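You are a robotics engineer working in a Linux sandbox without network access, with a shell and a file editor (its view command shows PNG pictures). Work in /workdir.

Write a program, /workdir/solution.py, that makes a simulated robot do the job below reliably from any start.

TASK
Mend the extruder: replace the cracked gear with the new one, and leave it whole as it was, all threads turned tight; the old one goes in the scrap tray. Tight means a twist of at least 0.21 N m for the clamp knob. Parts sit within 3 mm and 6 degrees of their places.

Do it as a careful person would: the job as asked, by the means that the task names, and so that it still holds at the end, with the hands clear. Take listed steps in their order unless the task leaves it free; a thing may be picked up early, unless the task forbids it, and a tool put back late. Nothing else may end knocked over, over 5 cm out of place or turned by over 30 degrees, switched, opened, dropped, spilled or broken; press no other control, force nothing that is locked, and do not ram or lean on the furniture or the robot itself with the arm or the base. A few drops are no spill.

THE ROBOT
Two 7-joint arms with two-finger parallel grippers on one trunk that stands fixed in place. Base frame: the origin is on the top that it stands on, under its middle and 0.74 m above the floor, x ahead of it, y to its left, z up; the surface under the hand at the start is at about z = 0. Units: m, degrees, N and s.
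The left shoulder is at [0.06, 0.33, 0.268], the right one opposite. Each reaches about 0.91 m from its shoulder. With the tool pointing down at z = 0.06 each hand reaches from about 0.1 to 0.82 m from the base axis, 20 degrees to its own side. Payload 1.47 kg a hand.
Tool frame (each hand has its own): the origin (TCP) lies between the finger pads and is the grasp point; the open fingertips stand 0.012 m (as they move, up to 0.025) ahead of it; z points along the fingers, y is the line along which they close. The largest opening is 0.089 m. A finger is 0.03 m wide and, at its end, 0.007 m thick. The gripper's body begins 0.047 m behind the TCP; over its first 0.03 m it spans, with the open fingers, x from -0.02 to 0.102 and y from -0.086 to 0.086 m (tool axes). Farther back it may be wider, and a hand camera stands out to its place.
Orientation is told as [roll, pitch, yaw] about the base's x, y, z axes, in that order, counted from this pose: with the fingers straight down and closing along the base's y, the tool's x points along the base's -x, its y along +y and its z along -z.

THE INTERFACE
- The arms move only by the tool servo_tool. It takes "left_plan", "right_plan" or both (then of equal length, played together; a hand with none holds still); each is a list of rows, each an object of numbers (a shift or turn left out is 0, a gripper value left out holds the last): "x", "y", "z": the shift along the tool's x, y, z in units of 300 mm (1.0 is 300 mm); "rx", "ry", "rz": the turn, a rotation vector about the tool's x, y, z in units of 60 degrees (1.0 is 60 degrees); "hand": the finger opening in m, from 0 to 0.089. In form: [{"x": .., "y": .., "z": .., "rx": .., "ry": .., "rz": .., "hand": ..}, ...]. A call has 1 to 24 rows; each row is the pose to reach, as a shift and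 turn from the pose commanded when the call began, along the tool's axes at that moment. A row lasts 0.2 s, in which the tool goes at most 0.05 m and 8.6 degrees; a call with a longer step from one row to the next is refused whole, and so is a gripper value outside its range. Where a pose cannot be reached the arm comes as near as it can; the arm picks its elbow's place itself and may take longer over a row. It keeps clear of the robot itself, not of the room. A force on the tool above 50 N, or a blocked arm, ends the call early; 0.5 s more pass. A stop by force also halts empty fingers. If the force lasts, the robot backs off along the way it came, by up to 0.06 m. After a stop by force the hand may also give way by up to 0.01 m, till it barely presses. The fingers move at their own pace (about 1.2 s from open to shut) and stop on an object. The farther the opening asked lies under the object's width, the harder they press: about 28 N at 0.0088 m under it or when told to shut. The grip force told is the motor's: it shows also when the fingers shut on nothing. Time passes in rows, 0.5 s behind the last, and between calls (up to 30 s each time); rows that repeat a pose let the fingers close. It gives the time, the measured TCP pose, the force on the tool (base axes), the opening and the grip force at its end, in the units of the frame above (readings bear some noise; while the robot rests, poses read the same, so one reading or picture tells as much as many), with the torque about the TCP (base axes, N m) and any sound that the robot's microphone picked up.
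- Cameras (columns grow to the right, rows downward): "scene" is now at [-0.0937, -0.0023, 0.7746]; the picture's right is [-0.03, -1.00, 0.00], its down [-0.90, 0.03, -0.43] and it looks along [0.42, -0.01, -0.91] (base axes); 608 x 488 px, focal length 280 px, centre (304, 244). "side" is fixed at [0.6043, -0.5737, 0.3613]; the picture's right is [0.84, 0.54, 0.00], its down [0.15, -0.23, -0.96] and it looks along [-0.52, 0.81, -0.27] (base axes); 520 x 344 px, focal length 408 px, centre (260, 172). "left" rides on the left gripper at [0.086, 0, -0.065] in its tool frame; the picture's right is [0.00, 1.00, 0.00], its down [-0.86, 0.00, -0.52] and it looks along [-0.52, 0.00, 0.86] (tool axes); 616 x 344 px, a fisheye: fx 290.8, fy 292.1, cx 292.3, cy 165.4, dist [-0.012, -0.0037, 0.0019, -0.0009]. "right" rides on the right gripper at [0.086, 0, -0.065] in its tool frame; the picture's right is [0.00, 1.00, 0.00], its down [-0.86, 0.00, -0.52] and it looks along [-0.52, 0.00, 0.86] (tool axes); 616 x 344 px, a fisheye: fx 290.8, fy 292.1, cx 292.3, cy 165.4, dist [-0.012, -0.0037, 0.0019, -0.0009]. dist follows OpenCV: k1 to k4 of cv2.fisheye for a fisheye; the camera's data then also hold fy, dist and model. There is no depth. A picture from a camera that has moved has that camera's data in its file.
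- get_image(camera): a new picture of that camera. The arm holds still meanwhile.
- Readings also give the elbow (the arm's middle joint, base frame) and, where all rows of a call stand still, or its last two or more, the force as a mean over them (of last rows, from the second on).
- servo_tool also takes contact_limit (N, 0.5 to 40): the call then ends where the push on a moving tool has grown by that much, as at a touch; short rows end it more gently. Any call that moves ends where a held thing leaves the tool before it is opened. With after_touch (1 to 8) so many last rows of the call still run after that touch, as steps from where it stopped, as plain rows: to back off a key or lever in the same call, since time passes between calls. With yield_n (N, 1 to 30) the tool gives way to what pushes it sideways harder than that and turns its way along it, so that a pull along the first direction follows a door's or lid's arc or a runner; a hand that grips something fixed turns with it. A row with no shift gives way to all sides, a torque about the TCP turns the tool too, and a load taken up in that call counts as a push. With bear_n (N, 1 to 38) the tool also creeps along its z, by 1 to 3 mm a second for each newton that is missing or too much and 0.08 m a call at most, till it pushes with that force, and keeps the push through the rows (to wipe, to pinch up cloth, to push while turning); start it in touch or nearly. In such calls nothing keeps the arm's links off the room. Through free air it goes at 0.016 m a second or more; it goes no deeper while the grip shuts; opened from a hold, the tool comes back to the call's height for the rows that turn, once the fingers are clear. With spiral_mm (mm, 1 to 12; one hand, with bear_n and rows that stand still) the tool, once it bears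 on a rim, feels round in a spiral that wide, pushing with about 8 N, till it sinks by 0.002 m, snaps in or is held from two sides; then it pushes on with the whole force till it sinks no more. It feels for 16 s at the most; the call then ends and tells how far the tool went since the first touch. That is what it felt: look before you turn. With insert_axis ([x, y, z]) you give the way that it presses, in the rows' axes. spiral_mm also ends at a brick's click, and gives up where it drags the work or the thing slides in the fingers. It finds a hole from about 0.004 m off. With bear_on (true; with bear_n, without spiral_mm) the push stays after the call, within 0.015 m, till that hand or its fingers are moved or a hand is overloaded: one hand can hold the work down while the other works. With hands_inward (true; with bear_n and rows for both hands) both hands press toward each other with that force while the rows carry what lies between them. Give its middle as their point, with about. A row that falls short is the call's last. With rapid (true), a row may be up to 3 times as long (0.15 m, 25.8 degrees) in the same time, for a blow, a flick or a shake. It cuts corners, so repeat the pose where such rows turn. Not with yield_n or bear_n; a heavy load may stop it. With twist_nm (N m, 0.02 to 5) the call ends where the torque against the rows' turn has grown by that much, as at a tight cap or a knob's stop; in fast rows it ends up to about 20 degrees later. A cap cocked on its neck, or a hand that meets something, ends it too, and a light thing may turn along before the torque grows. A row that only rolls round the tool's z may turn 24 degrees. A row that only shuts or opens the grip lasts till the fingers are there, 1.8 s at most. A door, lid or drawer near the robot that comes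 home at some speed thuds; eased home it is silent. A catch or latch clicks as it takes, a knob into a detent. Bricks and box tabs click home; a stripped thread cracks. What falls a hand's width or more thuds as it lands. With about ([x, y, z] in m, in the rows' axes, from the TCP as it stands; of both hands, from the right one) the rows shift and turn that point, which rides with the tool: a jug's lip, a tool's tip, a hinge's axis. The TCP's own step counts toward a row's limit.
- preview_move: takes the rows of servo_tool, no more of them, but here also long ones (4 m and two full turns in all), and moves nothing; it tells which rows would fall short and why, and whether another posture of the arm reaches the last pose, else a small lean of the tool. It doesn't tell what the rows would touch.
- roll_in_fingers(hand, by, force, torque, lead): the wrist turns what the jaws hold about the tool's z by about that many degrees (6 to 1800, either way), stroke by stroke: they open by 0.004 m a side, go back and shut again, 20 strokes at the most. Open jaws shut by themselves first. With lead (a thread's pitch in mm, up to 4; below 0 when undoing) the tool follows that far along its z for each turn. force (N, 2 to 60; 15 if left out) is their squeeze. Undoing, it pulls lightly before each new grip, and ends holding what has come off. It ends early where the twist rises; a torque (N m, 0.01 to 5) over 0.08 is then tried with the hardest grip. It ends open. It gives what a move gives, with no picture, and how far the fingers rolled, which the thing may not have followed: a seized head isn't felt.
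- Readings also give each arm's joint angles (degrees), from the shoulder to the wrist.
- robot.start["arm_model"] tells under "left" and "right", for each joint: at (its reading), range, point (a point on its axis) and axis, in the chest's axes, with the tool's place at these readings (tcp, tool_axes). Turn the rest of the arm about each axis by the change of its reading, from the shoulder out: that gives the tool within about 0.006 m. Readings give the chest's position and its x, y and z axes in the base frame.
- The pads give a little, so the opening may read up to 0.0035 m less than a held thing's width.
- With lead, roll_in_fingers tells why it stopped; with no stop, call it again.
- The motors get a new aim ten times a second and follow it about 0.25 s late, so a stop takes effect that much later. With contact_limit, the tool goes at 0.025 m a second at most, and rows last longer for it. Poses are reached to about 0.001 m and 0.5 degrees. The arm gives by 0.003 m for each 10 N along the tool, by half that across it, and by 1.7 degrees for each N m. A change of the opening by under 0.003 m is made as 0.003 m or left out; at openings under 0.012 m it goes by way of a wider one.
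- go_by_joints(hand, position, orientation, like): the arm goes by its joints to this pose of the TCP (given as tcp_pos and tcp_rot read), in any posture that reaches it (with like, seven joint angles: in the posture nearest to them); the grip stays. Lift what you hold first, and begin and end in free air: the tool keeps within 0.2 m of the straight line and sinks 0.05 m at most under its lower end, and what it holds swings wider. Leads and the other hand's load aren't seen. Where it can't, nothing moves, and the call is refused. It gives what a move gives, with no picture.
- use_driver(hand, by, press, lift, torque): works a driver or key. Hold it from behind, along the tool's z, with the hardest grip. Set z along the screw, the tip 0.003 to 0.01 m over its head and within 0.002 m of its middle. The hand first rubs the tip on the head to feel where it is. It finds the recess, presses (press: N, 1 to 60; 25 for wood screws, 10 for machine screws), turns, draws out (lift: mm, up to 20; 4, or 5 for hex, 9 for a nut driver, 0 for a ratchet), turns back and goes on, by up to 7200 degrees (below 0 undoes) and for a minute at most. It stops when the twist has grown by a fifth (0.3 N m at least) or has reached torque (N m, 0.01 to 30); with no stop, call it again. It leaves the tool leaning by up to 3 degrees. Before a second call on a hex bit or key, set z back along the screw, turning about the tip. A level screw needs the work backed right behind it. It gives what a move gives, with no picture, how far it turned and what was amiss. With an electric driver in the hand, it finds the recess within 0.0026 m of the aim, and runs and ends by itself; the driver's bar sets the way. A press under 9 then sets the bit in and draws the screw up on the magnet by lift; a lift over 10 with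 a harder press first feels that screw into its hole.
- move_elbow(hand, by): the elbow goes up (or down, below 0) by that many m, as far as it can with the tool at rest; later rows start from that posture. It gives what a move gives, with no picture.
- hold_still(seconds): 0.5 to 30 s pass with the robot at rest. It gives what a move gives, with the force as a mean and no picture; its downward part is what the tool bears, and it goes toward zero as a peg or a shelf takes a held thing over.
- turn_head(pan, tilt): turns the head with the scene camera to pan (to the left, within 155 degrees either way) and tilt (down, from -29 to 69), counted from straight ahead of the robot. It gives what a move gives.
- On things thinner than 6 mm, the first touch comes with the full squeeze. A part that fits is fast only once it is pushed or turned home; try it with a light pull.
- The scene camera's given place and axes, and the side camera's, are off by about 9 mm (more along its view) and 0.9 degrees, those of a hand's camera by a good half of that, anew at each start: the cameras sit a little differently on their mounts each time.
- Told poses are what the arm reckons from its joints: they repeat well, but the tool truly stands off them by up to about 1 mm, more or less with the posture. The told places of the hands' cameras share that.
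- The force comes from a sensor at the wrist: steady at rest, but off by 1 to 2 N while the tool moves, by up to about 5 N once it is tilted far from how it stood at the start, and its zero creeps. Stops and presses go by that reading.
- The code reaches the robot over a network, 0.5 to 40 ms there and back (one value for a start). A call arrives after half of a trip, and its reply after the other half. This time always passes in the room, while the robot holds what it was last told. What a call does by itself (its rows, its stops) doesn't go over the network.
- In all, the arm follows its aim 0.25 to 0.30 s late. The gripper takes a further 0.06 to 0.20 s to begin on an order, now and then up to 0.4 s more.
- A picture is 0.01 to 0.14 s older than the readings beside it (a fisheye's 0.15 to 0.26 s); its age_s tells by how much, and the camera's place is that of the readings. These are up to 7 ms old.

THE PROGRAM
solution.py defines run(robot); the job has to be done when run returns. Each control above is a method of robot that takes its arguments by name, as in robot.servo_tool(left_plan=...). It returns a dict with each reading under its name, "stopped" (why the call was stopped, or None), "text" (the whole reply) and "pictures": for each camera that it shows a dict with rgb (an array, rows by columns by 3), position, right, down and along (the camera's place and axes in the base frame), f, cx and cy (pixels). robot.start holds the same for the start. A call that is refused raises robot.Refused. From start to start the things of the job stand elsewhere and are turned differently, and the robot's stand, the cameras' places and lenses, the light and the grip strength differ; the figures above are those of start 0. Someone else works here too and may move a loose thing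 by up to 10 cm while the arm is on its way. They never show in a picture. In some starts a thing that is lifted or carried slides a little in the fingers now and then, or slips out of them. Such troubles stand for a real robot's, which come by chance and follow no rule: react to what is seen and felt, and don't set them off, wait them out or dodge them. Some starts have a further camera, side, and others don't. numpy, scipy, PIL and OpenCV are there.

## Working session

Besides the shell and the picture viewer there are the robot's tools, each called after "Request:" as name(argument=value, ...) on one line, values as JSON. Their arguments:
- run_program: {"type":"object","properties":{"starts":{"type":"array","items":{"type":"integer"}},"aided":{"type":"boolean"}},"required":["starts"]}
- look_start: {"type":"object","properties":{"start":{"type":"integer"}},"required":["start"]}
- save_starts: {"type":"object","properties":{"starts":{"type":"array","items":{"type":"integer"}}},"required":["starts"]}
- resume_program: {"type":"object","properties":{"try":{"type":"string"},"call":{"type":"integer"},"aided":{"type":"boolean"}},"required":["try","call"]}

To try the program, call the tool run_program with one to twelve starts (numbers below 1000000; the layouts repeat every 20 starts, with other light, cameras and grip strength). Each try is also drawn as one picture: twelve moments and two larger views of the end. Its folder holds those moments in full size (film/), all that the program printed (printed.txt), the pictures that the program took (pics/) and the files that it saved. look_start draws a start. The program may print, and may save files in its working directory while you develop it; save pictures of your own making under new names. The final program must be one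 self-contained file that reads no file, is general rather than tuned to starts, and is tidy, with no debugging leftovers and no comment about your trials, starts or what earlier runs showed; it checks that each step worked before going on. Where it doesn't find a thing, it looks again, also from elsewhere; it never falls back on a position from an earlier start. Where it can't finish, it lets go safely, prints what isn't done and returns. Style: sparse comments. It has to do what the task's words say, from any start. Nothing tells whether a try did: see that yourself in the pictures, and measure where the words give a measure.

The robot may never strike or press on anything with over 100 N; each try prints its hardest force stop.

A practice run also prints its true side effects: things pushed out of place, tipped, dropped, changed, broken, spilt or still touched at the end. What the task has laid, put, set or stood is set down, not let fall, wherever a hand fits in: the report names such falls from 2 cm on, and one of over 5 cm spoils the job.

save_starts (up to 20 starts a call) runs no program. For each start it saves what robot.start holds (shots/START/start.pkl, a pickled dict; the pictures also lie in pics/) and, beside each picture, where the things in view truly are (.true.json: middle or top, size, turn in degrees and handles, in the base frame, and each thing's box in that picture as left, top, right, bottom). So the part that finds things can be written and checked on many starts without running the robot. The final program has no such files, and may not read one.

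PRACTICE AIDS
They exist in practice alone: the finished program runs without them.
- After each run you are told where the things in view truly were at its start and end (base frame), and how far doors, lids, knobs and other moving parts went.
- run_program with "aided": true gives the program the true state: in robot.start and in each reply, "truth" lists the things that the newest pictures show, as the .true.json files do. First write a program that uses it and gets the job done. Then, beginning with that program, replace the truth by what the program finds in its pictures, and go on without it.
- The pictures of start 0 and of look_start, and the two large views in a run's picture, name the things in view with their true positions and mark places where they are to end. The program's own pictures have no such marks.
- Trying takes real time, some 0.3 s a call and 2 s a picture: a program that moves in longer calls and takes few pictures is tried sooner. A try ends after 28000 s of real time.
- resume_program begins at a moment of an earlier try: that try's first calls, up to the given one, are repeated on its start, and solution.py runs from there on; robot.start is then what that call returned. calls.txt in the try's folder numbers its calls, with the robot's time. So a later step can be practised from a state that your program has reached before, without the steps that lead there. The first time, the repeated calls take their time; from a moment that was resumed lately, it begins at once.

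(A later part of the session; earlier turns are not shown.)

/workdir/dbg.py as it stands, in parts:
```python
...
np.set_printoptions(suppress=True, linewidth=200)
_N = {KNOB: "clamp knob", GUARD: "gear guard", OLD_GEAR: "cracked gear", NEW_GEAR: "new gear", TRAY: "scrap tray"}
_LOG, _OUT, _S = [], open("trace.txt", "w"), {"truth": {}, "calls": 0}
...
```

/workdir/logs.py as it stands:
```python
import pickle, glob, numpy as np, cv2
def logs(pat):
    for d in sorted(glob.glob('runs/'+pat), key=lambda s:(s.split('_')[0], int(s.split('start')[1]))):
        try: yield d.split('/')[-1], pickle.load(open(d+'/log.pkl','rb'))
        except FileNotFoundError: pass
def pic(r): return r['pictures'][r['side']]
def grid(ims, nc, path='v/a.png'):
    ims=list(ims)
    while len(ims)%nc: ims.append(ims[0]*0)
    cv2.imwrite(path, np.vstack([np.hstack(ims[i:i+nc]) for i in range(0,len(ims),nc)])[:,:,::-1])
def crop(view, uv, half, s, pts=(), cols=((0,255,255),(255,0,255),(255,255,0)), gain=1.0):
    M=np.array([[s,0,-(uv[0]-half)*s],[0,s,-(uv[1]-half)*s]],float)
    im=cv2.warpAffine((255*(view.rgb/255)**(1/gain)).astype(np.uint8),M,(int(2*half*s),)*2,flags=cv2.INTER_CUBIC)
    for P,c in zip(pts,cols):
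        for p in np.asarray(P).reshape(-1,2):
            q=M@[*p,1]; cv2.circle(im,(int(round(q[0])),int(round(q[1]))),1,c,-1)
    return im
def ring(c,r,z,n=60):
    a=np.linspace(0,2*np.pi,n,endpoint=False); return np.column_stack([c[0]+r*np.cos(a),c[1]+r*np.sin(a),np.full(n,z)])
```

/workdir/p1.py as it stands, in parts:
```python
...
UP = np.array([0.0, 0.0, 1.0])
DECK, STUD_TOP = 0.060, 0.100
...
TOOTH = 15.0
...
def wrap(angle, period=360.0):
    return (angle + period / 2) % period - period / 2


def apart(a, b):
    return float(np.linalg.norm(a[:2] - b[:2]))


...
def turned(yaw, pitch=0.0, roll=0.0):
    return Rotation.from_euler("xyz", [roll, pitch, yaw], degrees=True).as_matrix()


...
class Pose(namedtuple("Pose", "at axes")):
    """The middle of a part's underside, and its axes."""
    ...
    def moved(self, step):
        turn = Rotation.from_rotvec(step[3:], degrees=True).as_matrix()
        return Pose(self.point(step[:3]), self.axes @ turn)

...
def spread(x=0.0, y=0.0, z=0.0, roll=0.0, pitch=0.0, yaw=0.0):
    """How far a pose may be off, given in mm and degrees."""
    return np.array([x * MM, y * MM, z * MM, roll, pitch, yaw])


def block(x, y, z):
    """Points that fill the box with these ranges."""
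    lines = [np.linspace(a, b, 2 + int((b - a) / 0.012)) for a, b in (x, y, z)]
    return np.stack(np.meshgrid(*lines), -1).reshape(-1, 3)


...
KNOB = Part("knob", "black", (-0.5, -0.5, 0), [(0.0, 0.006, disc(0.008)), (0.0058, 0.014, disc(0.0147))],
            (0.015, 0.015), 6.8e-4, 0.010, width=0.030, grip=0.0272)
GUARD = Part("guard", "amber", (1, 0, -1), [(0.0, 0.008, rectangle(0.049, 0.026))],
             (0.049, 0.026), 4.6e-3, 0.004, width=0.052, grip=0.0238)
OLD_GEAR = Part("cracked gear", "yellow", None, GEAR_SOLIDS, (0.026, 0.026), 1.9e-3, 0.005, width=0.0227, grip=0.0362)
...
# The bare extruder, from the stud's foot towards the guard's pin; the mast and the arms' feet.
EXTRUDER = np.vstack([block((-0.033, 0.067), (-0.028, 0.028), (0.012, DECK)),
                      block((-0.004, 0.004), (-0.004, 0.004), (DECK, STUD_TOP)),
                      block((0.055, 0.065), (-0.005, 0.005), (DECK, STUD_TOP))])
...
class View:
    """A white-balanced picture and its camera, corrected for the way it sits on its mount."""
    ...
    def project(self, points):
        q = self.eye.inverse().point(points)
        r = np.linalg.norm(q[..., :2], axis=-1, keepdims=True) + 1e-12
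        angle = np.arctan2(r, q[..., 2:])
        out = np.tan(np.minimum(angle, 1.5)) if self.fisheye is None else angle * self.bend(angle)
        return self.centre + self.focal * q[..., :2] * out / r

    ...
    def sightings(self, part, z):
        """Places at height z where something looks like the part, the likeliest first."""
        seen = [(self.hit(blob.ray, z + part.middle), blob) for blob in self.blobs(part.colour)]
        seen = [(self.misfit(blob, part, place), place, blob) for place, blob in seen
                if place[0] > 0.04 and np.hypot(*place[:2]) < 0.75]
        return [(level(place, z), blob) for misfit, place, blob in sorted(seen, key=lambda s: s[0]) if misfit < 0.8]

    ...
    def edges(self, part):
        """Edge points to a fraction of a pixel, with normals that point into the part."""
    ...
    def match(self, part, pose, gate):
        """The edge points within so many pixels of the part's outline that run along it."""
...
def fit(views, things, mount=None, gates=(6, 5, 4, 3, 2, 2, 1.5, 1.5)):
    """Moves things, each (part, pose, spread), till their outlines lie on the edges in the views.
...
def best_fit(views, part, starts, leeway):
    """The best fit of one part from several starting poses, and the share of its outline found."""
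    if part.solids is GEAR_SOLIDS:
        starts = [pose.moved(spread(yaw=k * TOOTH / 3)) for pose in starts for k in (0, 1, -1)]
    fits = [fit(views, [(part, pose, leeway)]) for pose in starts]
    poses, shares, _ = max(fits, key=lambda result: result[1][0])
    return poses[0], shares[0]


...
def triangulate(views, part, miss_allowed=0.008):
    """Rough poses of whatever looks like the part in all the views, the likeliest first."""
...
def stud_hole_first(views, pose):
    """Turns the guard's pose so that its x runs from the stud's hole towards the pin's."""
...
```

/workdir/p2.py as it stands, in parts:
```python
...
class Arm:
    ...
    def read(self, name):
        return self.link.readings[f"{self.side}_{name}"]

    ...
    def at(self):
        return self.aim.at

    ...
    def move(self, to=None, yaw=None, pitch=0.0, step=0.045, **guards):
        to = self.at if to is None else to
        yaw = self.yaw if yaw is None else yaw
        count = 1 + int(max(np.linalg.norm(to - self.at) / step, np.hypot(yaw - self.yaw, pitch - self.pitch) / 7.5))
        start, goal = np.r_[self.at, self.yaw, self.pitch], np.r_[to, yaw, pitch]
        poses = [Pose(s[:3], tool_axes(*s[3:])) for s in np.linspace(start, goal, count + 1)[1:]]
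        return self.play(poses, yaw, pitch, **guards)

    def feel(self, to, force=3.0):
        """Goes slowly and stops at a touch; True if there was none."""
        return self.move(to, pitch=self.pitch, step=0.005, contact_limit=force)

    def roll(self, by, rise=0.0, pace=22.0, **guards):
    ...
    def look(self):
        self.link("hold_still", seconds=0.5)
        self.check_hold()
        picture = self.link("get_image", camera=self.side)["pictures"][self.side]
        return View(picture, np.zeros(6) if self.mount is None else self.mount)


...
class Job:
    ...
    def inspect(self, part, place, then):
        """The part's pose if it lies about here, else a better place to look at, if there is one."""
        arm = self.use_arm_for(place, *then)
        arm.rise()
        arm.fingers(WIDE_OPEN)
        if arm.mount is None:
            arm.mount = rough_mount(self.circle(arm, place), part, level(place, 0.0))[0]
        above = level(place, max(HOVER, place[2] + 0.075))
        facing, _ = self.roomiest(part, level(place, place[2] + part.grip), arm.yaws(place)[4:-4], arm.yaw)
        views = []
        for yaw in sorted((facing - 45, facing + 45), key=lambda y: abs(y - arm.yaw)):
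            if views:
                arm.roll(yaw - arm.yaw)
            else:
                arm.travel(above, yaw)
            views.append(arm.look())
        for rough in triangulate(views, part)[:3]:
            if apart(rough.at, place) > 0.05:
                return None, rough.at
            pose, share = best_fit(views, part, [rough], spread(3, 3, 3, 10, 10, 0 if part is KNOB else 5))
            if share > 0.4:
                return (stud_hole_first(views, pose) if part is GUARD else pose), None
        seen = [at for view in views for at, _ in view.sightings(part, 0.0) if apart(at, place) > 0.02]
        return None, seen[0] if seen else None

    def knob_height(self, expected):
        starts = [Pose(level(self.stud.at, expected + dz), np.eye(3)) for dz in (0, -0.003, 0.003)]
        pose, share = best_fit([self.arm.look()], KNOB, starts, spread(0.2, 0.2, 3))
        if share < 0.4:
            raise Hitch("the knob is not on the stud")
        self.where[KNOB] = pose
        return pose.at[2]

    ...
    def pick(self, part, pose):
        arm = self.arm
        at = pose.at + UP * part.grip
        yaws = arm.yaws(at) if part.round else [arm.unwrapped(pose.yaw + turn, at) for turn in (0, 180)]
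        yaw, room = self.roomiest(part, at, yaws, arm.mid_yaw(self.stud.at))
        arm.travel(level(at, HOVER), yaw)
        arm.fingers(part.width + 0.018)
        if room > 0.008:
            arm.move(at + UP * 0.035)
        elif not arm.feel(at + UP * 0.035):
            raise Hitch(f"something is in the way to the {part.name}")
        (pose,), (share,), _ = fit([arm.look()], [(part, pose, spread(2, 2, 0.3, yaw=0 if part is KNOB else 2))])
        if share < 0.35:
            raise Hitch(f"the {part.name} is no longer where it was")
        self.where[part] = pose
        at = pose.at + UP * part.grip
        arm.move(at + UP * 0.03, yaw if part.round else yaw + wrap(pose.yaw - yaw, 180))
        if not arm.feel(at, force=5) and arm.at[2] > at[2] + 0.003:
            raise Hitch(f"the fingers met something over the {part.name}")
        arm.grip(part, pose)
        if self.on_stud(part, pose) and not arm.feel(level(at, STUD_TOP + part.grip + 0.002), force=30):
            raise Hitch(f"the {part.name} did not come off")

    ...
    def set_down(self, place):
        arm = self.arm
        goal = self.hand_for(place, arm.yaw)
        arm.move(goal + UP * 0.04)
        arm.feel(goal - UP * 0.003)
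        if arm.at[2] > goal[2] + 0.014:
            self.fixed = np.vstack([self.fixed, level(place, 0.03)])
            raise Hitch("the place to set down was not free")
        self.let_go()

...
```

```bash
cd /workdir && cat runs/020_start7/trace.txt | cut -c1-220; echo; cat runs/020_start12/trace.txt | cut -c1-220; ls runs/020_start0
```

```text
 17  23.7 calib left [-2.34 -0.5   6.36  0.38 -0.04  0.2 ] [1.23 1.04] knob at [ 319.7 -132.    92. ] yaw 90.1 lean 0.0 | err [-0.3  0.   0. ] yaw 0.1 tilt 0 guard at [ 319.8 -110.7   84. ] yaw 89.8 lean 0.0 | err [-0.2 
 25  32.2 inspect left 1.25 knob at [ 319.6 -132.    91.7] yaw -0.0 lean 1.7 | err [-0.3  0.1 -0.3] yaw -0.0 tilt 0
 31  39.0    knob z 91.6 1.23 [0.092, 0.106]
 38  50.4    knob z 92.9 1.19 [0.093, 0.107]
 45  60.5    knob z 93.8 1.2 [0.094, 0.108]
 52  70.9    knob z 94.7 1.21 [0.095, 0.109]
 59  81.2    knob z 95.5 1.19 [0.096, 0.11]
 66  91.6    knob z 96.2 1.21 [0.096, 0.11]
 74 102.9    knob z 97.3 1.22 [0.097, 0.111]
 82 114.2    knob z 98.3 1.21 [0.098, 0.112]
 90 125.5    knob z 99.3 1.21 [0.099, 0.113]
 99 139.6 let go at [ 426.6 -141.3   27. ]
108 148.5 inspect left 1.26 knob at [ 424.1 -140.9   -1.2] yaw -0.1 lean 3.6 | err [-0.6  0.4 -1.3] yaw 5.9 tilt 0
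116 155.2 inspect left 0.79 guard at [ 319.8 -117.    84.1] yaw -90.2 lean 1.8 | err [-0.  -6.   0.1] yaw -0.2 tilt 0
126 166.4 grip 0.0521 27.5 [ 0.   0.5 23.6] yaw 90 [0.67] guard at [ 319.5 -114.9   83.9] yaw -90.2 lean 1.8 | err [-0.3 -3.9 -0.1] yaw -0.2 tilt 0
131 172.9 let go at [ 319.7 -242.    30.2]
140 183.0 inspect left 1.5 guard at [ 318.6 -237.9    3.7] yaw 89.7 lean 7.1 | err [-0.7 -0.2 -0.3] yaw 179.7 tilt 5
148 189.6 inspect left 0.64 cracked gear at [ 319.6 -131.7   60.6] yaw -6.9 lean 1.6 | err [-0.8  0.3  0. ] yaw 0.1 tilt 0
158 203.2 grip 0.0227 28.2 [ 0.1  0.3 36. ] yaw 89 [0.73] cracked gear at [ 319.8 -131.4   60.7] yaw -7.8 lean 1.6 | err [-0.5  0.6  0.1] yaw -0.8 tilt 0
168 215.1 let go at [329.5  81.2  40.5]
177 224.1 inspect left 0.64 cracked gear at [328.6  80.6   4.2] yaw 4.5 lean 0.7 | err [-0.4 -0.5 -0.4] yaw -0.5 tilt 0
185 230.7 inspect left 0.97 new gear at [438.   -0.2   0. ] yaw 0.7 lean 0.6 | err [-1.  -0.3 -0.6] yaw -0.3 tilt 0
195 241.6 grip 0.0227 28.2 [-0.   0.1 36.1] yaw 159 [0.94] new gear at [437.8   0.2  -0.1] yaw 0.5 lean 0.6 | err [-1.2  0.1 -0.7] yaw -0.5 tilt 0
199 245.3 hold [-0.4  0.4 36.8] 0.71 new gear at [ 318.9 -131.2  116.6] yaw -7.8 lean 0.9 | err [-1.2  0.7 -1. ] yaw -1.8 tilt 0
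202 250.4    bear -> [ 319.8 -131.1  112.7] [-0.1, -2.6, 1.2]
203 254.4    bear -> [ 319.4 -131.5   96.8] [-0.5, -3.1, 1.8]
204 255.8 let go at [ 319.4 -131.5   96.8]
213 264.1 inspect left 0.8 new gear at [ 319.1 -131.4   60.5] yaw -7.7 lean 1.1 | err [-0.7  0.5 -0.1] yaw 0.3 tilt 0
221 272.0 inspect left 1.42 guard at [ 318.4 -238.     4. ] yaw 89.7 lean 6.9 | err [-1.  -0.3 -0. ] yaw 179.7 tilt 5
231 282.8 grip 0.0521 27.2 [ 0.2 -0.3 23.9] yaw 90 [1.02] guard at [ 319.  -236.3    4.4] yaw 89.6 lean 6.9 | err [-0.4  1.4  0.4] yaw 179.6 tilt 5
235 287.1 hold [-0.3  0.7 22.9] 0.85 guard at [ 319.6 -111.3  118.6] yaw 89.5 lean 6.6 | err [-0.8  2.4  1.5] yaw 179.5 tilt 4
238 291.7    bear -> [ 320.9 -111.3  125.2] [0.4, -1.1, 4.5]
239 295.7    bear -> [ 321.2 -111.6  125.2] [0.2, -0.7, 5.3]
240 301.4 STOP servo_tool stopped in row 6 (left hand): it sank and bears again, or is held from two sides; the commanded pose is now the measured one
240 301.4    bear -> [ 319.9 -109.1  110.1] [-0.5, 0.1, 1.3]
241 303.2    bear -> [ 319.9 -109.1  109.9] [0.2, 0.3, 4.9]
242 305.8 let go at [ 319.9 -109.1  109.9]
251 314.0 inspect left 0.71 guard at [ 319.4 -115.8   84. ] yaw 89.8 lean 0.6 | err [-0.5 -4.8  0. ] yaw 179.8 tilt 0
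261 325.2 grip 0.0521 27.3 [-0.5  0.2 23.5] yaw 90 [0.67] guard at [ 319.5 -114.2   84. ] yaw 89.8 lean 0.6 | err [-0.5 -3.2  0. ] yaw 179.8 tilt 0
266 329.2 hold [ 3.5  0.7 24.5] 0.55 guard at [ 319.6 -114.9  117.2] yaw 90.1 lean 2.3 | err [-0.4 -6.8 -0.8] yaw -179.9 tilt 0
269 333.1    bear -> [ 320.4 -107.6  123.6] [-1.2, 1.5, 6.7]
270 337.1    bear -> [ 320.7 -108.   123.7] [-0.9, 0.7, 5.6]
271 353.8    bear -> [ 320.4 -111.2  123.5] [0.2, 1.0, 5.8]
272 355.6    bear -> [ 320.  -111.3  123.5] [-0.2, -0.3, 5.3]
273 359.5    bear -> [ 319.9 -111.3  123.4] [-0.5, -0.2, 5.6]
274 363.8 STOP servo_tool stopped in row 6 (left hand): it sank and bears again, or is held from two sides; the commanded pose is now the measured one
274 363.8    bear -> [ 321.  -113.6  107.9] [-0.8, 0.4, 1.5]
275 364.9 let go at [ 321.  -113.6  107.9]
284 373.2 inspect left 0.65 guard at [ 319.9 -116.3   84.2] yaw 89.5 lean 0.7 | err [-0.1 -5.3  0.2] yaw 179.5 tilt 0
294 384.5 grip 0.0521 27.0 [-0.1  0.  23.9] yaw 90 [0.67] guard at [ 319.7 -113.9   83.9] yaw 89.5 lean 0.7 | err [-0.3 -2.9 -0.1] yaw 179.5 tilt 0
299 388.3 hold [-3.5  0.5 23.3] 0.86 guard at [ 319.6 -107.2  118.7] yaw 89.6 lean 0.4 | err [-0.4  0.8  0.7] yaw 179.6 tilt 0
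302 392.2 let go at [ 320.5 -114.7  107.8]
311 401.9 inspect left 0.71 guard at [ 319.6 -116.9   84.1] yaw 89.7 lean 0.7 | err [-0.3 -5.9  0.1] yaw 179.7 tilt 0
321 413.3 grip 0.0521 27.1 [-0.2  0.3 24.3] yaw 90 [0.68] guard at [ 319.4 -114.4   84.1] yaw 89.8 lean 0.7 | err [-0.6 -3.4  0.1] yaw 179.8 tilt 0
326 417.2 hold [-3.1  0.6 23.8] 0.83 guard at [ 319.6 -107.2  118.7] yaw 89.8 lean 0.7 | err [-0.4  0.8  0.7] yaw 179.8 tilt 0
329 421.4 let go at [ 320.4 -114.1  108.2]
338 429.6 inspect left 0.66 guard at [ 319.5 -116.2   83.9] yaw 89.7 lean 1.0 | err [-0.5 -5.2 -0.1] yaw 179.7 tilt 0
348 440.9 grip 0.0521 27.2 [ 0.3  0.3 24.2] yaw 90 [0.68] guard at [ 319.5 -113.9   83.9] yaw 89.8 lean 1.0 | err [-0.4 -2.9 -0.1] yaw 179.8 tilt 0
353 444.7 hold [-3.   0.7 23.3] 0.84 guard at [ 319.9 -107.8  118.3] yaw 89.7 lean 0.9 | err [-0.   0.2  0.3] yaw 179.7 tilt 1
356 448.7 let go at [ 320.8 -113.1  108. ]
365 457.0 inspect left 0.71 guard at [ 320.  -115.3   83.9] yaw 89.9 lean 0.8 | err [-0.9 -5.3 -0.1] yaw 179.9 tilt 0
375 468.2 grip 0.0521 27.5 [-0.6 -0.  24.1] yaw 90 [0.67] guard at [ 320.1 -113.8   83.9] yaw 89.9 lean 0.8 | err [-0.8 -3.8 -0.1] yaw 179.9 tilt 0
380 472.1 hold [-0.9  0.4 23.2] 0.52 guard at [ 319.6 -110.4  118.9] yaw 89.1 lean 1.6 | err [-0.3 -3.5  0.9] yaw 179.1 tilt 1
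383 475.9    bear -> [ 320.6 -112.7  123.9] [-0.5, 1.1, 6.4]
384 479.9    bear -> [ 319.8 -114.1  117.6] [-0.1, -4.3, 4.1]
385 482.4 STOP servo_tool stopped in row 6 (left hand): it sank and bears again, or is held from two sides; the commanded pose is now the measured one
385 482.4    bear -> [ 320.4 -114.8  108.3] [-0.5, -0.6, 1.0]
386 483.5 let go at [ 320.4 -114.8  108.3]

 17  23.8 calib left [ 3.01 -4.3  -0.16 -0.19  0.51 -0.66] [1.23 1.06] knob at [230.3  81.6  92. ] yaw -90.0 lean 0.0 | err [ 0.3 -0.4  0. ] yaw 0.0 tilt 0 guard at [230.3  60.6  84. ] yaw -89.7 lean 0.0 | err [ 0.3 -0.4
 25  31.2 inspect left 1.26 knob at [230.5  81.8  91.1] yaw 0.0 lean 1.2 | err [ 0.6 -0.2 -0.9] yaw 0.0 tilt 0
 31  38.0    knob z 91.7 1.2 [0.092, 0.106]
 38  49.2    knob z 92.8 1.19 [0.093, 0.107]
 45  60.5    knob z 93.7 1.21 [0.094, 0.108]
 52  70.9    knob z 94.3 1.2 [0.095, 0.109]
 59  81.3    knob z 95.6 1.21 [0.096, 0.11]
 66  92.2    knob z 96.2 1.21 [0.096, 0.11]
 74 103.3    knob z 97.2 1.21 [0.097, 0.111]
 82 114.5    knob z 98.2 1.2 [0.098, 0.112]
 90 126.3    knob z 98.9 1.21 [0.099, 0.113]
 99 139.6 let go at [322.8 152.7  27.1]
108 148.1 inspect left 1.15 knob at [323.1 151.   -2. ] yaw -0.3 lean 10.1 | err [-0.4 -0.8 -2.1] yaw -2.3 tilt 0
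116 156.0 inspect left 0.78 guard at [231.   54.6  84.3] yaw -90.0 lean 1.8 | err [ 1.1 -6.4  0.3] yaw 180.0 tilt 0
126 167.3 grip 0.0518 27.4 [ 0.1  0.2 23.8] yaw 91 [1.13] guard at [230.4  60.6  84.1] yaw -89.5 lean 1.8 | err [ 0.5 -0.4  0.1] yaw -179.5 tilt 0
132 177.4 let go at [424.5 114.2  23.8]
141 185.9 inspect left 1.46 guard at [424.6 114.5  -0.2] yaw -59.5 lean 3.4 | err [ 0.3 -0.6 -0.2] yaw -179.5 tilt 0
149 192.7 inspect left 0.26 ('MISS', 'cracked gear', array([0.23 , 0.082, 0.06 ]), array([0.25666423, 0.09243548, 0.        ]), {'name': 'cracked gear', 'centre': [0.23, 0.082, 0.072], 'size': [0.051, 0.051, 0.023], 'yaw
157 199.7 inspect left 0.32 ('MISS', 'cracked gear', array([0.257, 0.092, 0.   ]), array([0.19005391, 0.08150755, 0.        ]), {'name': 'cracked gear', 'centre': [0.23, 0.082, 0.072], 'size': [0.051, 0.051, 0.023], 'yaw
165 206.5 inspect left 0.66 cracked gear at [230.1  81.2  61.2] yaw -6.6 lean 2.9 | err [ 0.7 -0.8  0.5] yaw 0.4 tilt 0
175 220.3 grip 0.0227 27.9 [ 0.1  0.1 36. ] yaw 94 [0.49] cracked gear at [230.   81.1  61.2] yaw -6.6 lean 2.9 | err [ 0.6 -0.8  0.5] yaw 0.4 tilt 0
185 233.4 let go at [ 220.4 -127.6   41. ]
194 242.4 inspect left 0.52 cracked gear at [ 221.2 -127.3    4.2] yaw 4.5 lean 0.8 | err [ 1.3 -0.2 -0.4] yaw 0.5 tilt 0
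202 249.9 inspect left 0.81 new gear at [383.9  -5.4   0.9] yaw 2.5 lean 1.2 | err [ 0.9 -0.7  0.3] yaw 0.5 tilt 0
212 261.1 grip 0.0227 27.8 [ 0.  -0.2 36.4] yaw 124 [0.72] new gear at [383.9  -5.4   0.8] yaw 1.9 lean 1.2 | err [ 1.  -0.7  0.2] yaw -0.1 tilt 0
216 264.8 hold [-0.8 -0.1 38.3] 0.48 new gear at [229.8  81.6 116. ] yaw 7.7 lean 0.8 | err [-0.3  0.5 -1.6] yaw -0.3 tilt 0
219 269.7    bear -> [230.4  81.  107.6] [-0.3, 5.0, 3.8]
220 273.7    bear -> [232.2  79.8  96.2] [0.8, 3.8, 6.2]
221 275.5 let go at [232.2  79.8  96.2]
230 284.1 inspect left 0.81 new gear at [230.7  81.7  60.2] yaw 5.7 lean 1.4 | err [ 0.6 -0.5 -0.4] yaw -0.3 tilt 0
238 291.0 inspect left 1.16 guard at [424.9 114.7   1.6] yaw -59.1 lean 6.1 | err [ 0.5 -0.5  1.6] yaw -179.1 tilt 0
248 301.8 grip 0.0518 26.9 [ 0.  -0.  23.8] yaw 121 [0.89] guard at [424.9 114.2   1.2] yaw -59.4 lean 6.1 | err [ 0.5 -1.   1.2] yaw -179.4 tilt 0
252 305.7 hold [-0.4 -0.2 25. ] 0.64 guard at [230.3  61.5 116.9] yaw -89.5 lean 5.7 | err [-0.  -0.5 -0.1] yaw -179.5 tilt 0
255 309.6 let go at [230.2  59.8 109.2]
264 317.9 inspect left 0.79 guard at [230.9  55.6  84.2] yaw -89.4 lean 0.3 | err [ 0.9 -5.4  0.2] yaw -179.4 tilt 0
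274 329.5 grip 0.0518 27.6 [-0.2 -0.6 23.7] yaw 91 [1.14] guard at [230.7  60.7  84. ] yaw -89.3 lean 0.3 | err [ 0.7 -0.3  0. ] yaw -179.3 tilt 0
279 333.5 hold [ 0.3 -0.3 23.4] 0.9 guard at [230.7  60.5 118.7] yaw -89.8 lean 0.3 | err [ 0.7 -0.5  0.7] yaw -179.8 tilt 0
282 337.4 let go at [230.4  60.4 107.4]
291 346.6 inspect left 0.79 guard at [230.9  55.8  84.2] yaw -89.2 lean 0.2 | err [ 0.9 -5.2  0.2] yaw -179.2 tilt 0
301 358.5 grip 0.0526 27.0 [-0.  -0.2 23.7] yaw 91 [1.15] guard at [230.9  60.3  84. ] yaw -89.1 lean 0.2 | err [ 0.9 -0.7 -0. ] yaw -179.1 tilt 0
306 362.4 hold [-0.1 -0.4 23.6] 0.92 guard at [230.2  60.3 118.4] yaw -90.1 lean 0.3 | err [ 0.1 -0.7  0.4] yaw 179.9 tilt 0
309 366.4 let go at [230.3  59.8 107.7]
318 374.7 inspect left 0.81 guard at [231.1  55.5  83.9] yaw -89.6 lean 0.4 | err [ 0.1 -4.5 -0.1] yaw -179.6 tilt 0
328 386.2 grip 0.0518 27.1 [ 0.  -0.3 23.6] yaw 91 [1.15] guard at [230.9  60.2  84. ] yaw -89.4 lean 0.4 | err [-0.1  0.2  0. ] yaw -179.4 tilt 0
333 390.1 hold [ 0.3 -0.6 23.3] 0.92 guard at [230.9  60.1 118.3] yaw -89.6 lean 0.3 | err [-0.1 -0.9  0.3] yaw -179.6 tilt 0
336 394.0 let go at [230.   60.7 107.5]
345 402.2 inspect left 0.8 guard at [230.5  55.7  83.9] yaw -89.6 lean 0.2 | err [ 0.6 -5.3 -0.1] yaw -179.6 tilt 0
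355 413.7 grip 0.0518 27.1 [ 0.3 -0.3 23.6] yaw 91 [1.15] guard at [230.8  60.4  83.9] yaw -89.5 lean 0.2 | err [ 0.8 -0.6 -0.1] yaw -179.5 tilt 0
360 417.6 hold [ 0.4 -0.4 23.3] 0.94 guard at [230.2  60.8 118.2] yaw -89.6 lean 0.4 | err [ 0.2 -0.2  0.2] yaw -179.6 tilt 1
363 422.0 let go at [230.2  60.7 107.4]
372 431.0 inspect left 0.81 guard at [230.8  56.2  83.7] yaw -89.6 lean 0.3 | err [ 0.8 -4.8 -0.3] yaw -179.6 tilt 0
382 442.7 grip 0.0518 26.9 [ 0.3 -0.3 23.6] yaw 90 [1.15] guard at [230.9  60.6  83.8] yaw -89.5 lean 0.3 | err [ 0.9 -0.4 -0.2] yaw -179.5 tilt 0
387 447.4 hold [ 0.3 -0.4 23.3] 0.95 guard at [230.8  60.6 118.3] yaw -89.6 lean 0.4 | err [ 0.7 -0.4  0.3] yaw -179.6 tilt 1
390 451.4 let go at [230.8  61.4 107.5]
calls.txt
film
film.png
log.pkl
pics
printed.txt
solution.py
trace.txt
```

```bash
cd /workdir && cat > g1.py <<'EOF'
from p1 import *
from logs import *
L=dict(logs('020_start*'))
ims=[]
for name,calls in (('020_start7',(112,116)),('020_start12',(112,116)),('020_start7',(247,251))):
    es=[e for e in L[name] if calls[0]<=e['call']<=calls[1]]
    print([e['call'] for e in es])
    views=[View(e['pic'],e['mount']) for e in es]
    r=triangulate(views,GUARD)
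    print(r[0].at, r[0].yaw)
    pose,share=best_fit(views,GUARD,[r[0]],spread(3,3,3,10,10,5))
    t=[o for o in es[0]['truth'] if o['name']=='gear guard'][0]
    print(pose.at,share,t['centre'])
    for v in views:
        px,_=v.match(GUARD,pose,1.2)
        im=crop(View(dict(es[views.index(v)]['pic'])),v.project(pose.at),125,2,[v.edges(GUARD)[0],px])
        ims.append(im)
grid(ims,3)
EOF
sed -i 's/(255\*(view.rgb\/255)\*\*(1\/gain))/(255*(np.clip(view.rgb,0,255)\/255)**(1\/gain))/' logs.py; python3 g1.py
```

```text
[113, 116]
[ 0.31992124 -0.11501295  0.08036552] 89.73452758789062
[ 0.31983337 -0.11701994  0.08412716] 0.7905508491827811 [0.32, -0.111, 0.088]
[113, 116]
[0.23090565 0.0563376  0.08092603] 90.58228784799576
[0.23096988 0.05464438 0.08425662] 0.782168354654462 [0.23, 0.061, 0.088]
[248, 251]
[ 0.31948705 -0.11542788  0.08250817] 90.17212726175785
[ 0.31942172 -0.11583542  0.08404709] 0.7076417814894278 [0.32, -0.111, 0.088]
```

View /workdir/v/a.png

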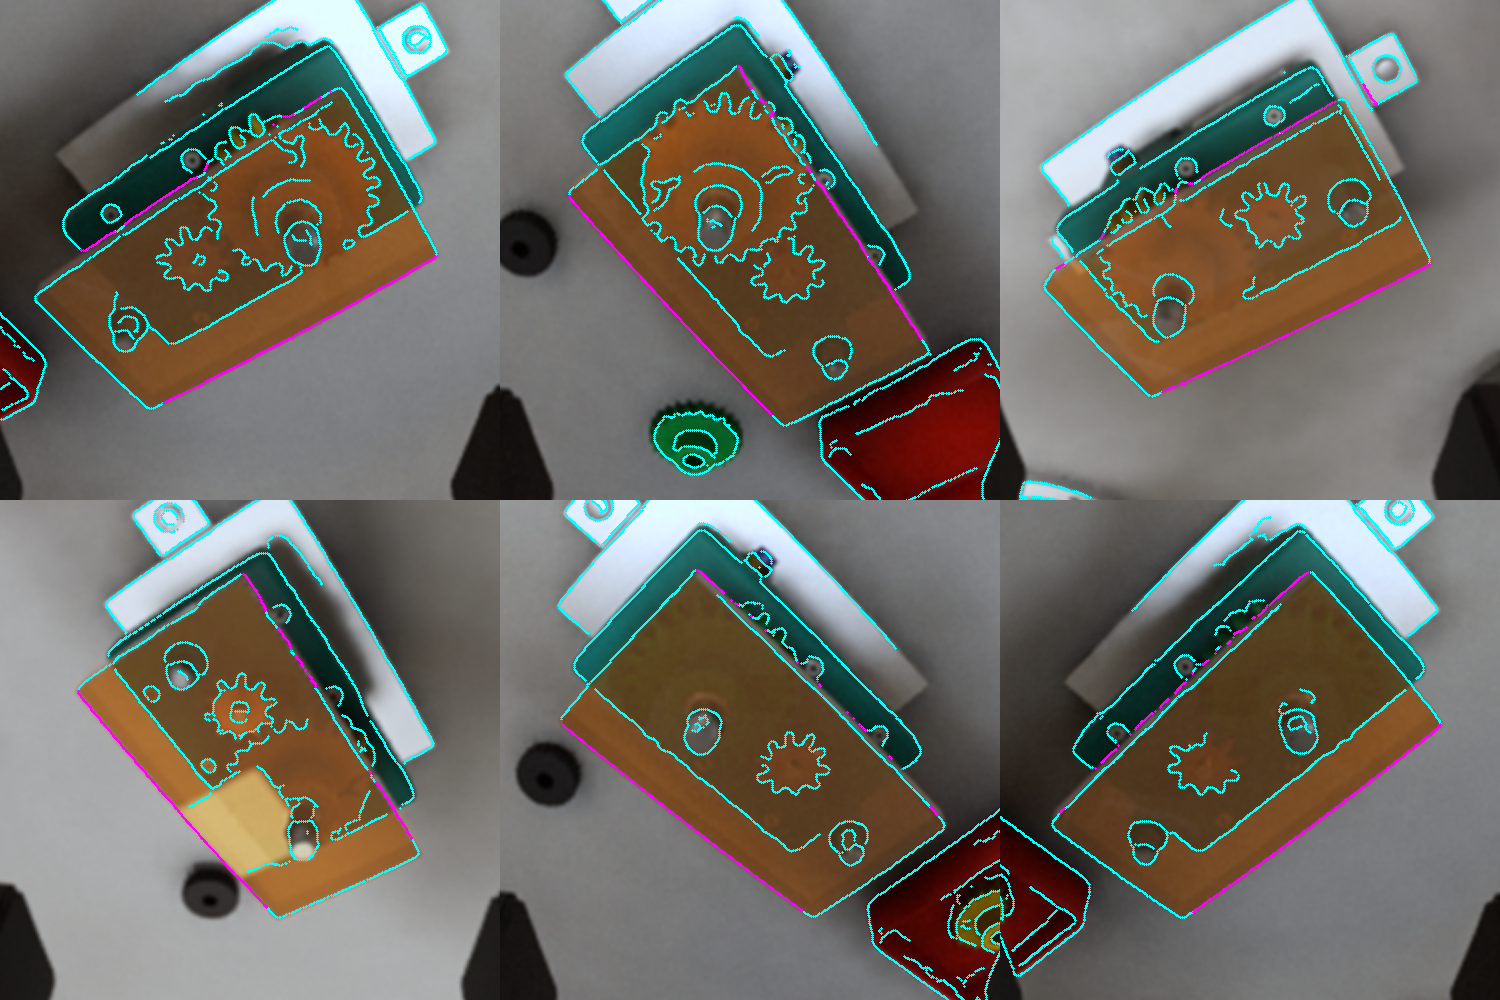

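```bash
cd /workdir && cat > g2.py <<'EOF'
from p1 import *
from logs import *
L=dict(logs('020_start*'))
ims=[]
for name,calls in (('020_start12',(143,149)),('020_start12',(151,157)),('020_start12',(159,165))):
    es=[e for e in L[name] if calls[0]<=e['call']<=calls[1]]
    print([e['call'] for e in es])
    views=[View(e['pic'],e['mount']) for e in es]
    r=triangulate(views,OLD_GEAR)
    print([(q.at.round(4)) for q in r])
    pose,share=best_fit(views,OLD_GEAR,[r[0]],spread(3,3,3,10,10,5))
    t=[o for o in es[0]['truth'] if o['name']=='cracked gear'][0]
    print(pose.at,share,t['centre'])
    for v in views:
        px,_=v.match(OLD_GEAR,pose,1.2)
        im=crop(v,v.project(pose.at),62.5,4,[v.edges(OLD_GEAR)[0],px])
        ims.append(im)
grid(ims,3)
EOF
python3 g2.py
```

```text
[146, 149]
[array([0.2303, 0.0746, 0.0592])]
[0.23016216 0.07645596 0.06016649] 0.2639010302754877 [0.23, 0.082, 0.072]
[154, 157]
[array([0.2285, 0.0798, 0.051 ])]
[0.22918004 0.08025794 0.05520549] 0.3220800290272901 [0.23, 0.082, 0.072]
[162, 165]
[array([0.2313, 0.0789, 0.064 ])]
[0.23014794 0.0812078  0.06115476] 0.6602192621161735 [0.23, 0.082, 0.072]
```

View /workdir/v/a.png

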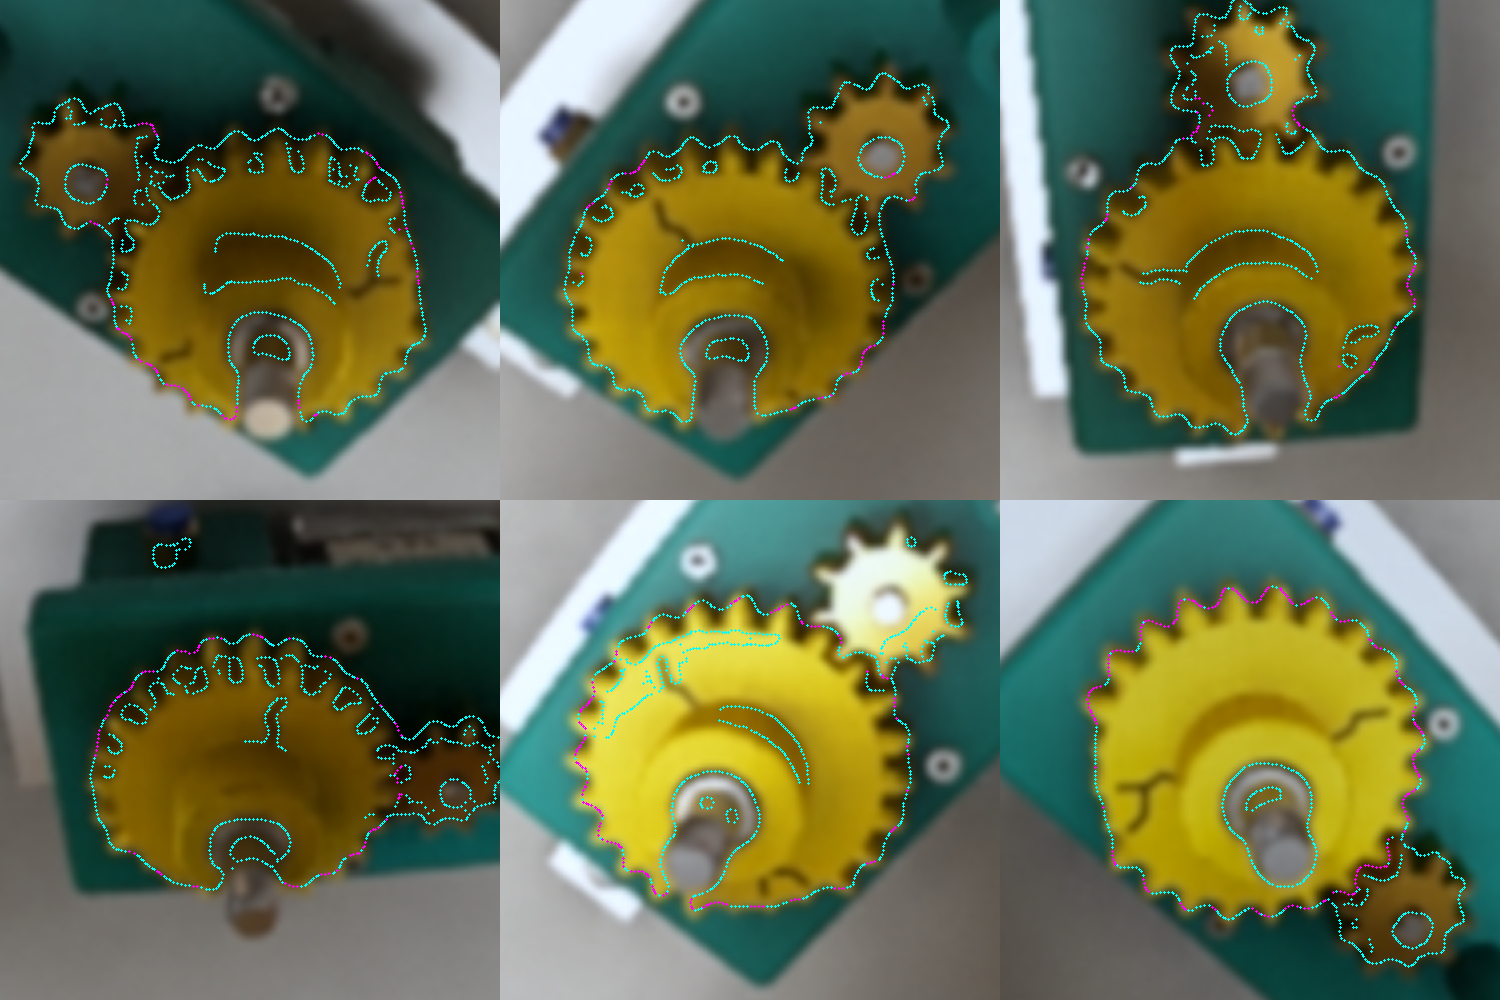

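```bash
cd /workdir && cp p1.py p1_v1.py && cp p2.py p2_v1.py && python3 - <<'EOF'
import re
s=open('p1.py').read()
s=s.replace('''EXTRUDER = np.vstack([block((-0.033, 0.067), (-0.028, 0.028), (0.012, DECK)),
''','''EXTRUDER = np.vstack([block((-0.053, 0.078), (-0.042, 0.042), (0.0, 0.009)),
                      block((-0.075, 0.100), (-0.012, 0.012), (0.0, 0.009)),
                      block((-0.033, 0.067), (-0.028, 0.028), (0.012, DECK)),
''')
s=s.replace('''        starts = [pose.moved(spread(yaw=k * TOOTH / 3)) for pose in starts for k in (0, 1, -1)]
''','''        starts = [pose.moved(spread(yaw=k * TOOTH / 3)) for pose in starts for k in (0, 1, -1)]
    elif part is GUARD:
        starts = [pose.moved(spread(x=k * 4)) for pose in starts for k in (0, 1, -1)]
''')
open('p1.py','w').write(s)
s=open('p2.py').read()
s=s.replace('''    def feel(self, to, force=3.0):
        """Goes slowly and stops at a touch; True if there was none."""
        return self.move(to, pitch=self.pitch, step=0.005, contact_limit=force)
''','''    def feel(self, to, force=3.0, step=0.002):
        """Goes slowly and stops at a touch; True if there was none."""
        return self.move(to, pitch=self.pitch, step=step, contact_limit=force)
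''')
old=s[s.index("        for rough in triangulate(views, part)[:3]:"):s.index("        seen = [at for view in views for at, _ in view.sightings(part, 0.0)")]
new='''        roughs = triangulate(views, part)[:3]
        known = [pose for pose in (self.seat.get(part), self.where.get(part)) if pose and apart(pose.at, place) < 0.04]
        starts = known + [pose for pose in roughs if apart(pose.at, place) < 0.05]
        if starts:
            pose, share = best_fit(views, part, starts, spread(3, 3, 3, 10, 10, 0 if part is KNOB else 5))
            if share > 0.4:
                return self.interpret(views, part, pose, share, known), None
        if roughs and apart(roughs[0].at, place) > 0.02:
            return None, roughs[0].at
'''
s=s.replace(old,new)
s=s.replace('''    def knob_height(self, expected):''','''    def interpret(self, views, part, pose, share, known):
        """Prefers a level pose where it fits as well, and tells the guard's ends apart."""
        if pose.lean < 15:
            flat = Pose(pose.at, turned(pose.yaw))
            flat, flat_share = best_fit(views, part, [flat], spread(3, 3, 3, yaw=0 if part is KNOB else 5))
            pose = flat if flat_share > 0.85 * share else pose
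        if part is not GUARD:
            return pose
        for other in known:
            if np.linalg.norm(other.at - pose.at) < 0.015 and abs(wrap(other.yaw - pose.yaw, 180)) < 15:
                return pose if abs(wrap(other.yaw - pose.yaw)) < 90 else pose.moved(spread(yaw=180))
        return stud_hole_first(views, pose)

    def knob_height(self, expected):''')
s=s.replace('''        (pose,), (share,), _ = fit([arm.look()], [(part, pose, spread(2, 2, 0.3, yaw=0 if part is KNOB else 2))])
''','''        pose, share = best_fit([arm.look()], part, [pose], spread(2, 2, 0.3, yaw=0 if part is KNOB else 2))
''')
s=s.replace('''        arm.feel(goal - UP * 0.003)
        sway =''','''        arm.feel(goal - UP * 0.003, step=0.001 if part is KNOB else 0.0015)
        sway =''')
open('p2.py','w').write(s)
EOF
cat p1.py p2.py dbg.py > solution.py && python3 -c "import ast;ast.parse(open('solution.py').read())"
```

```text
(no output)
```

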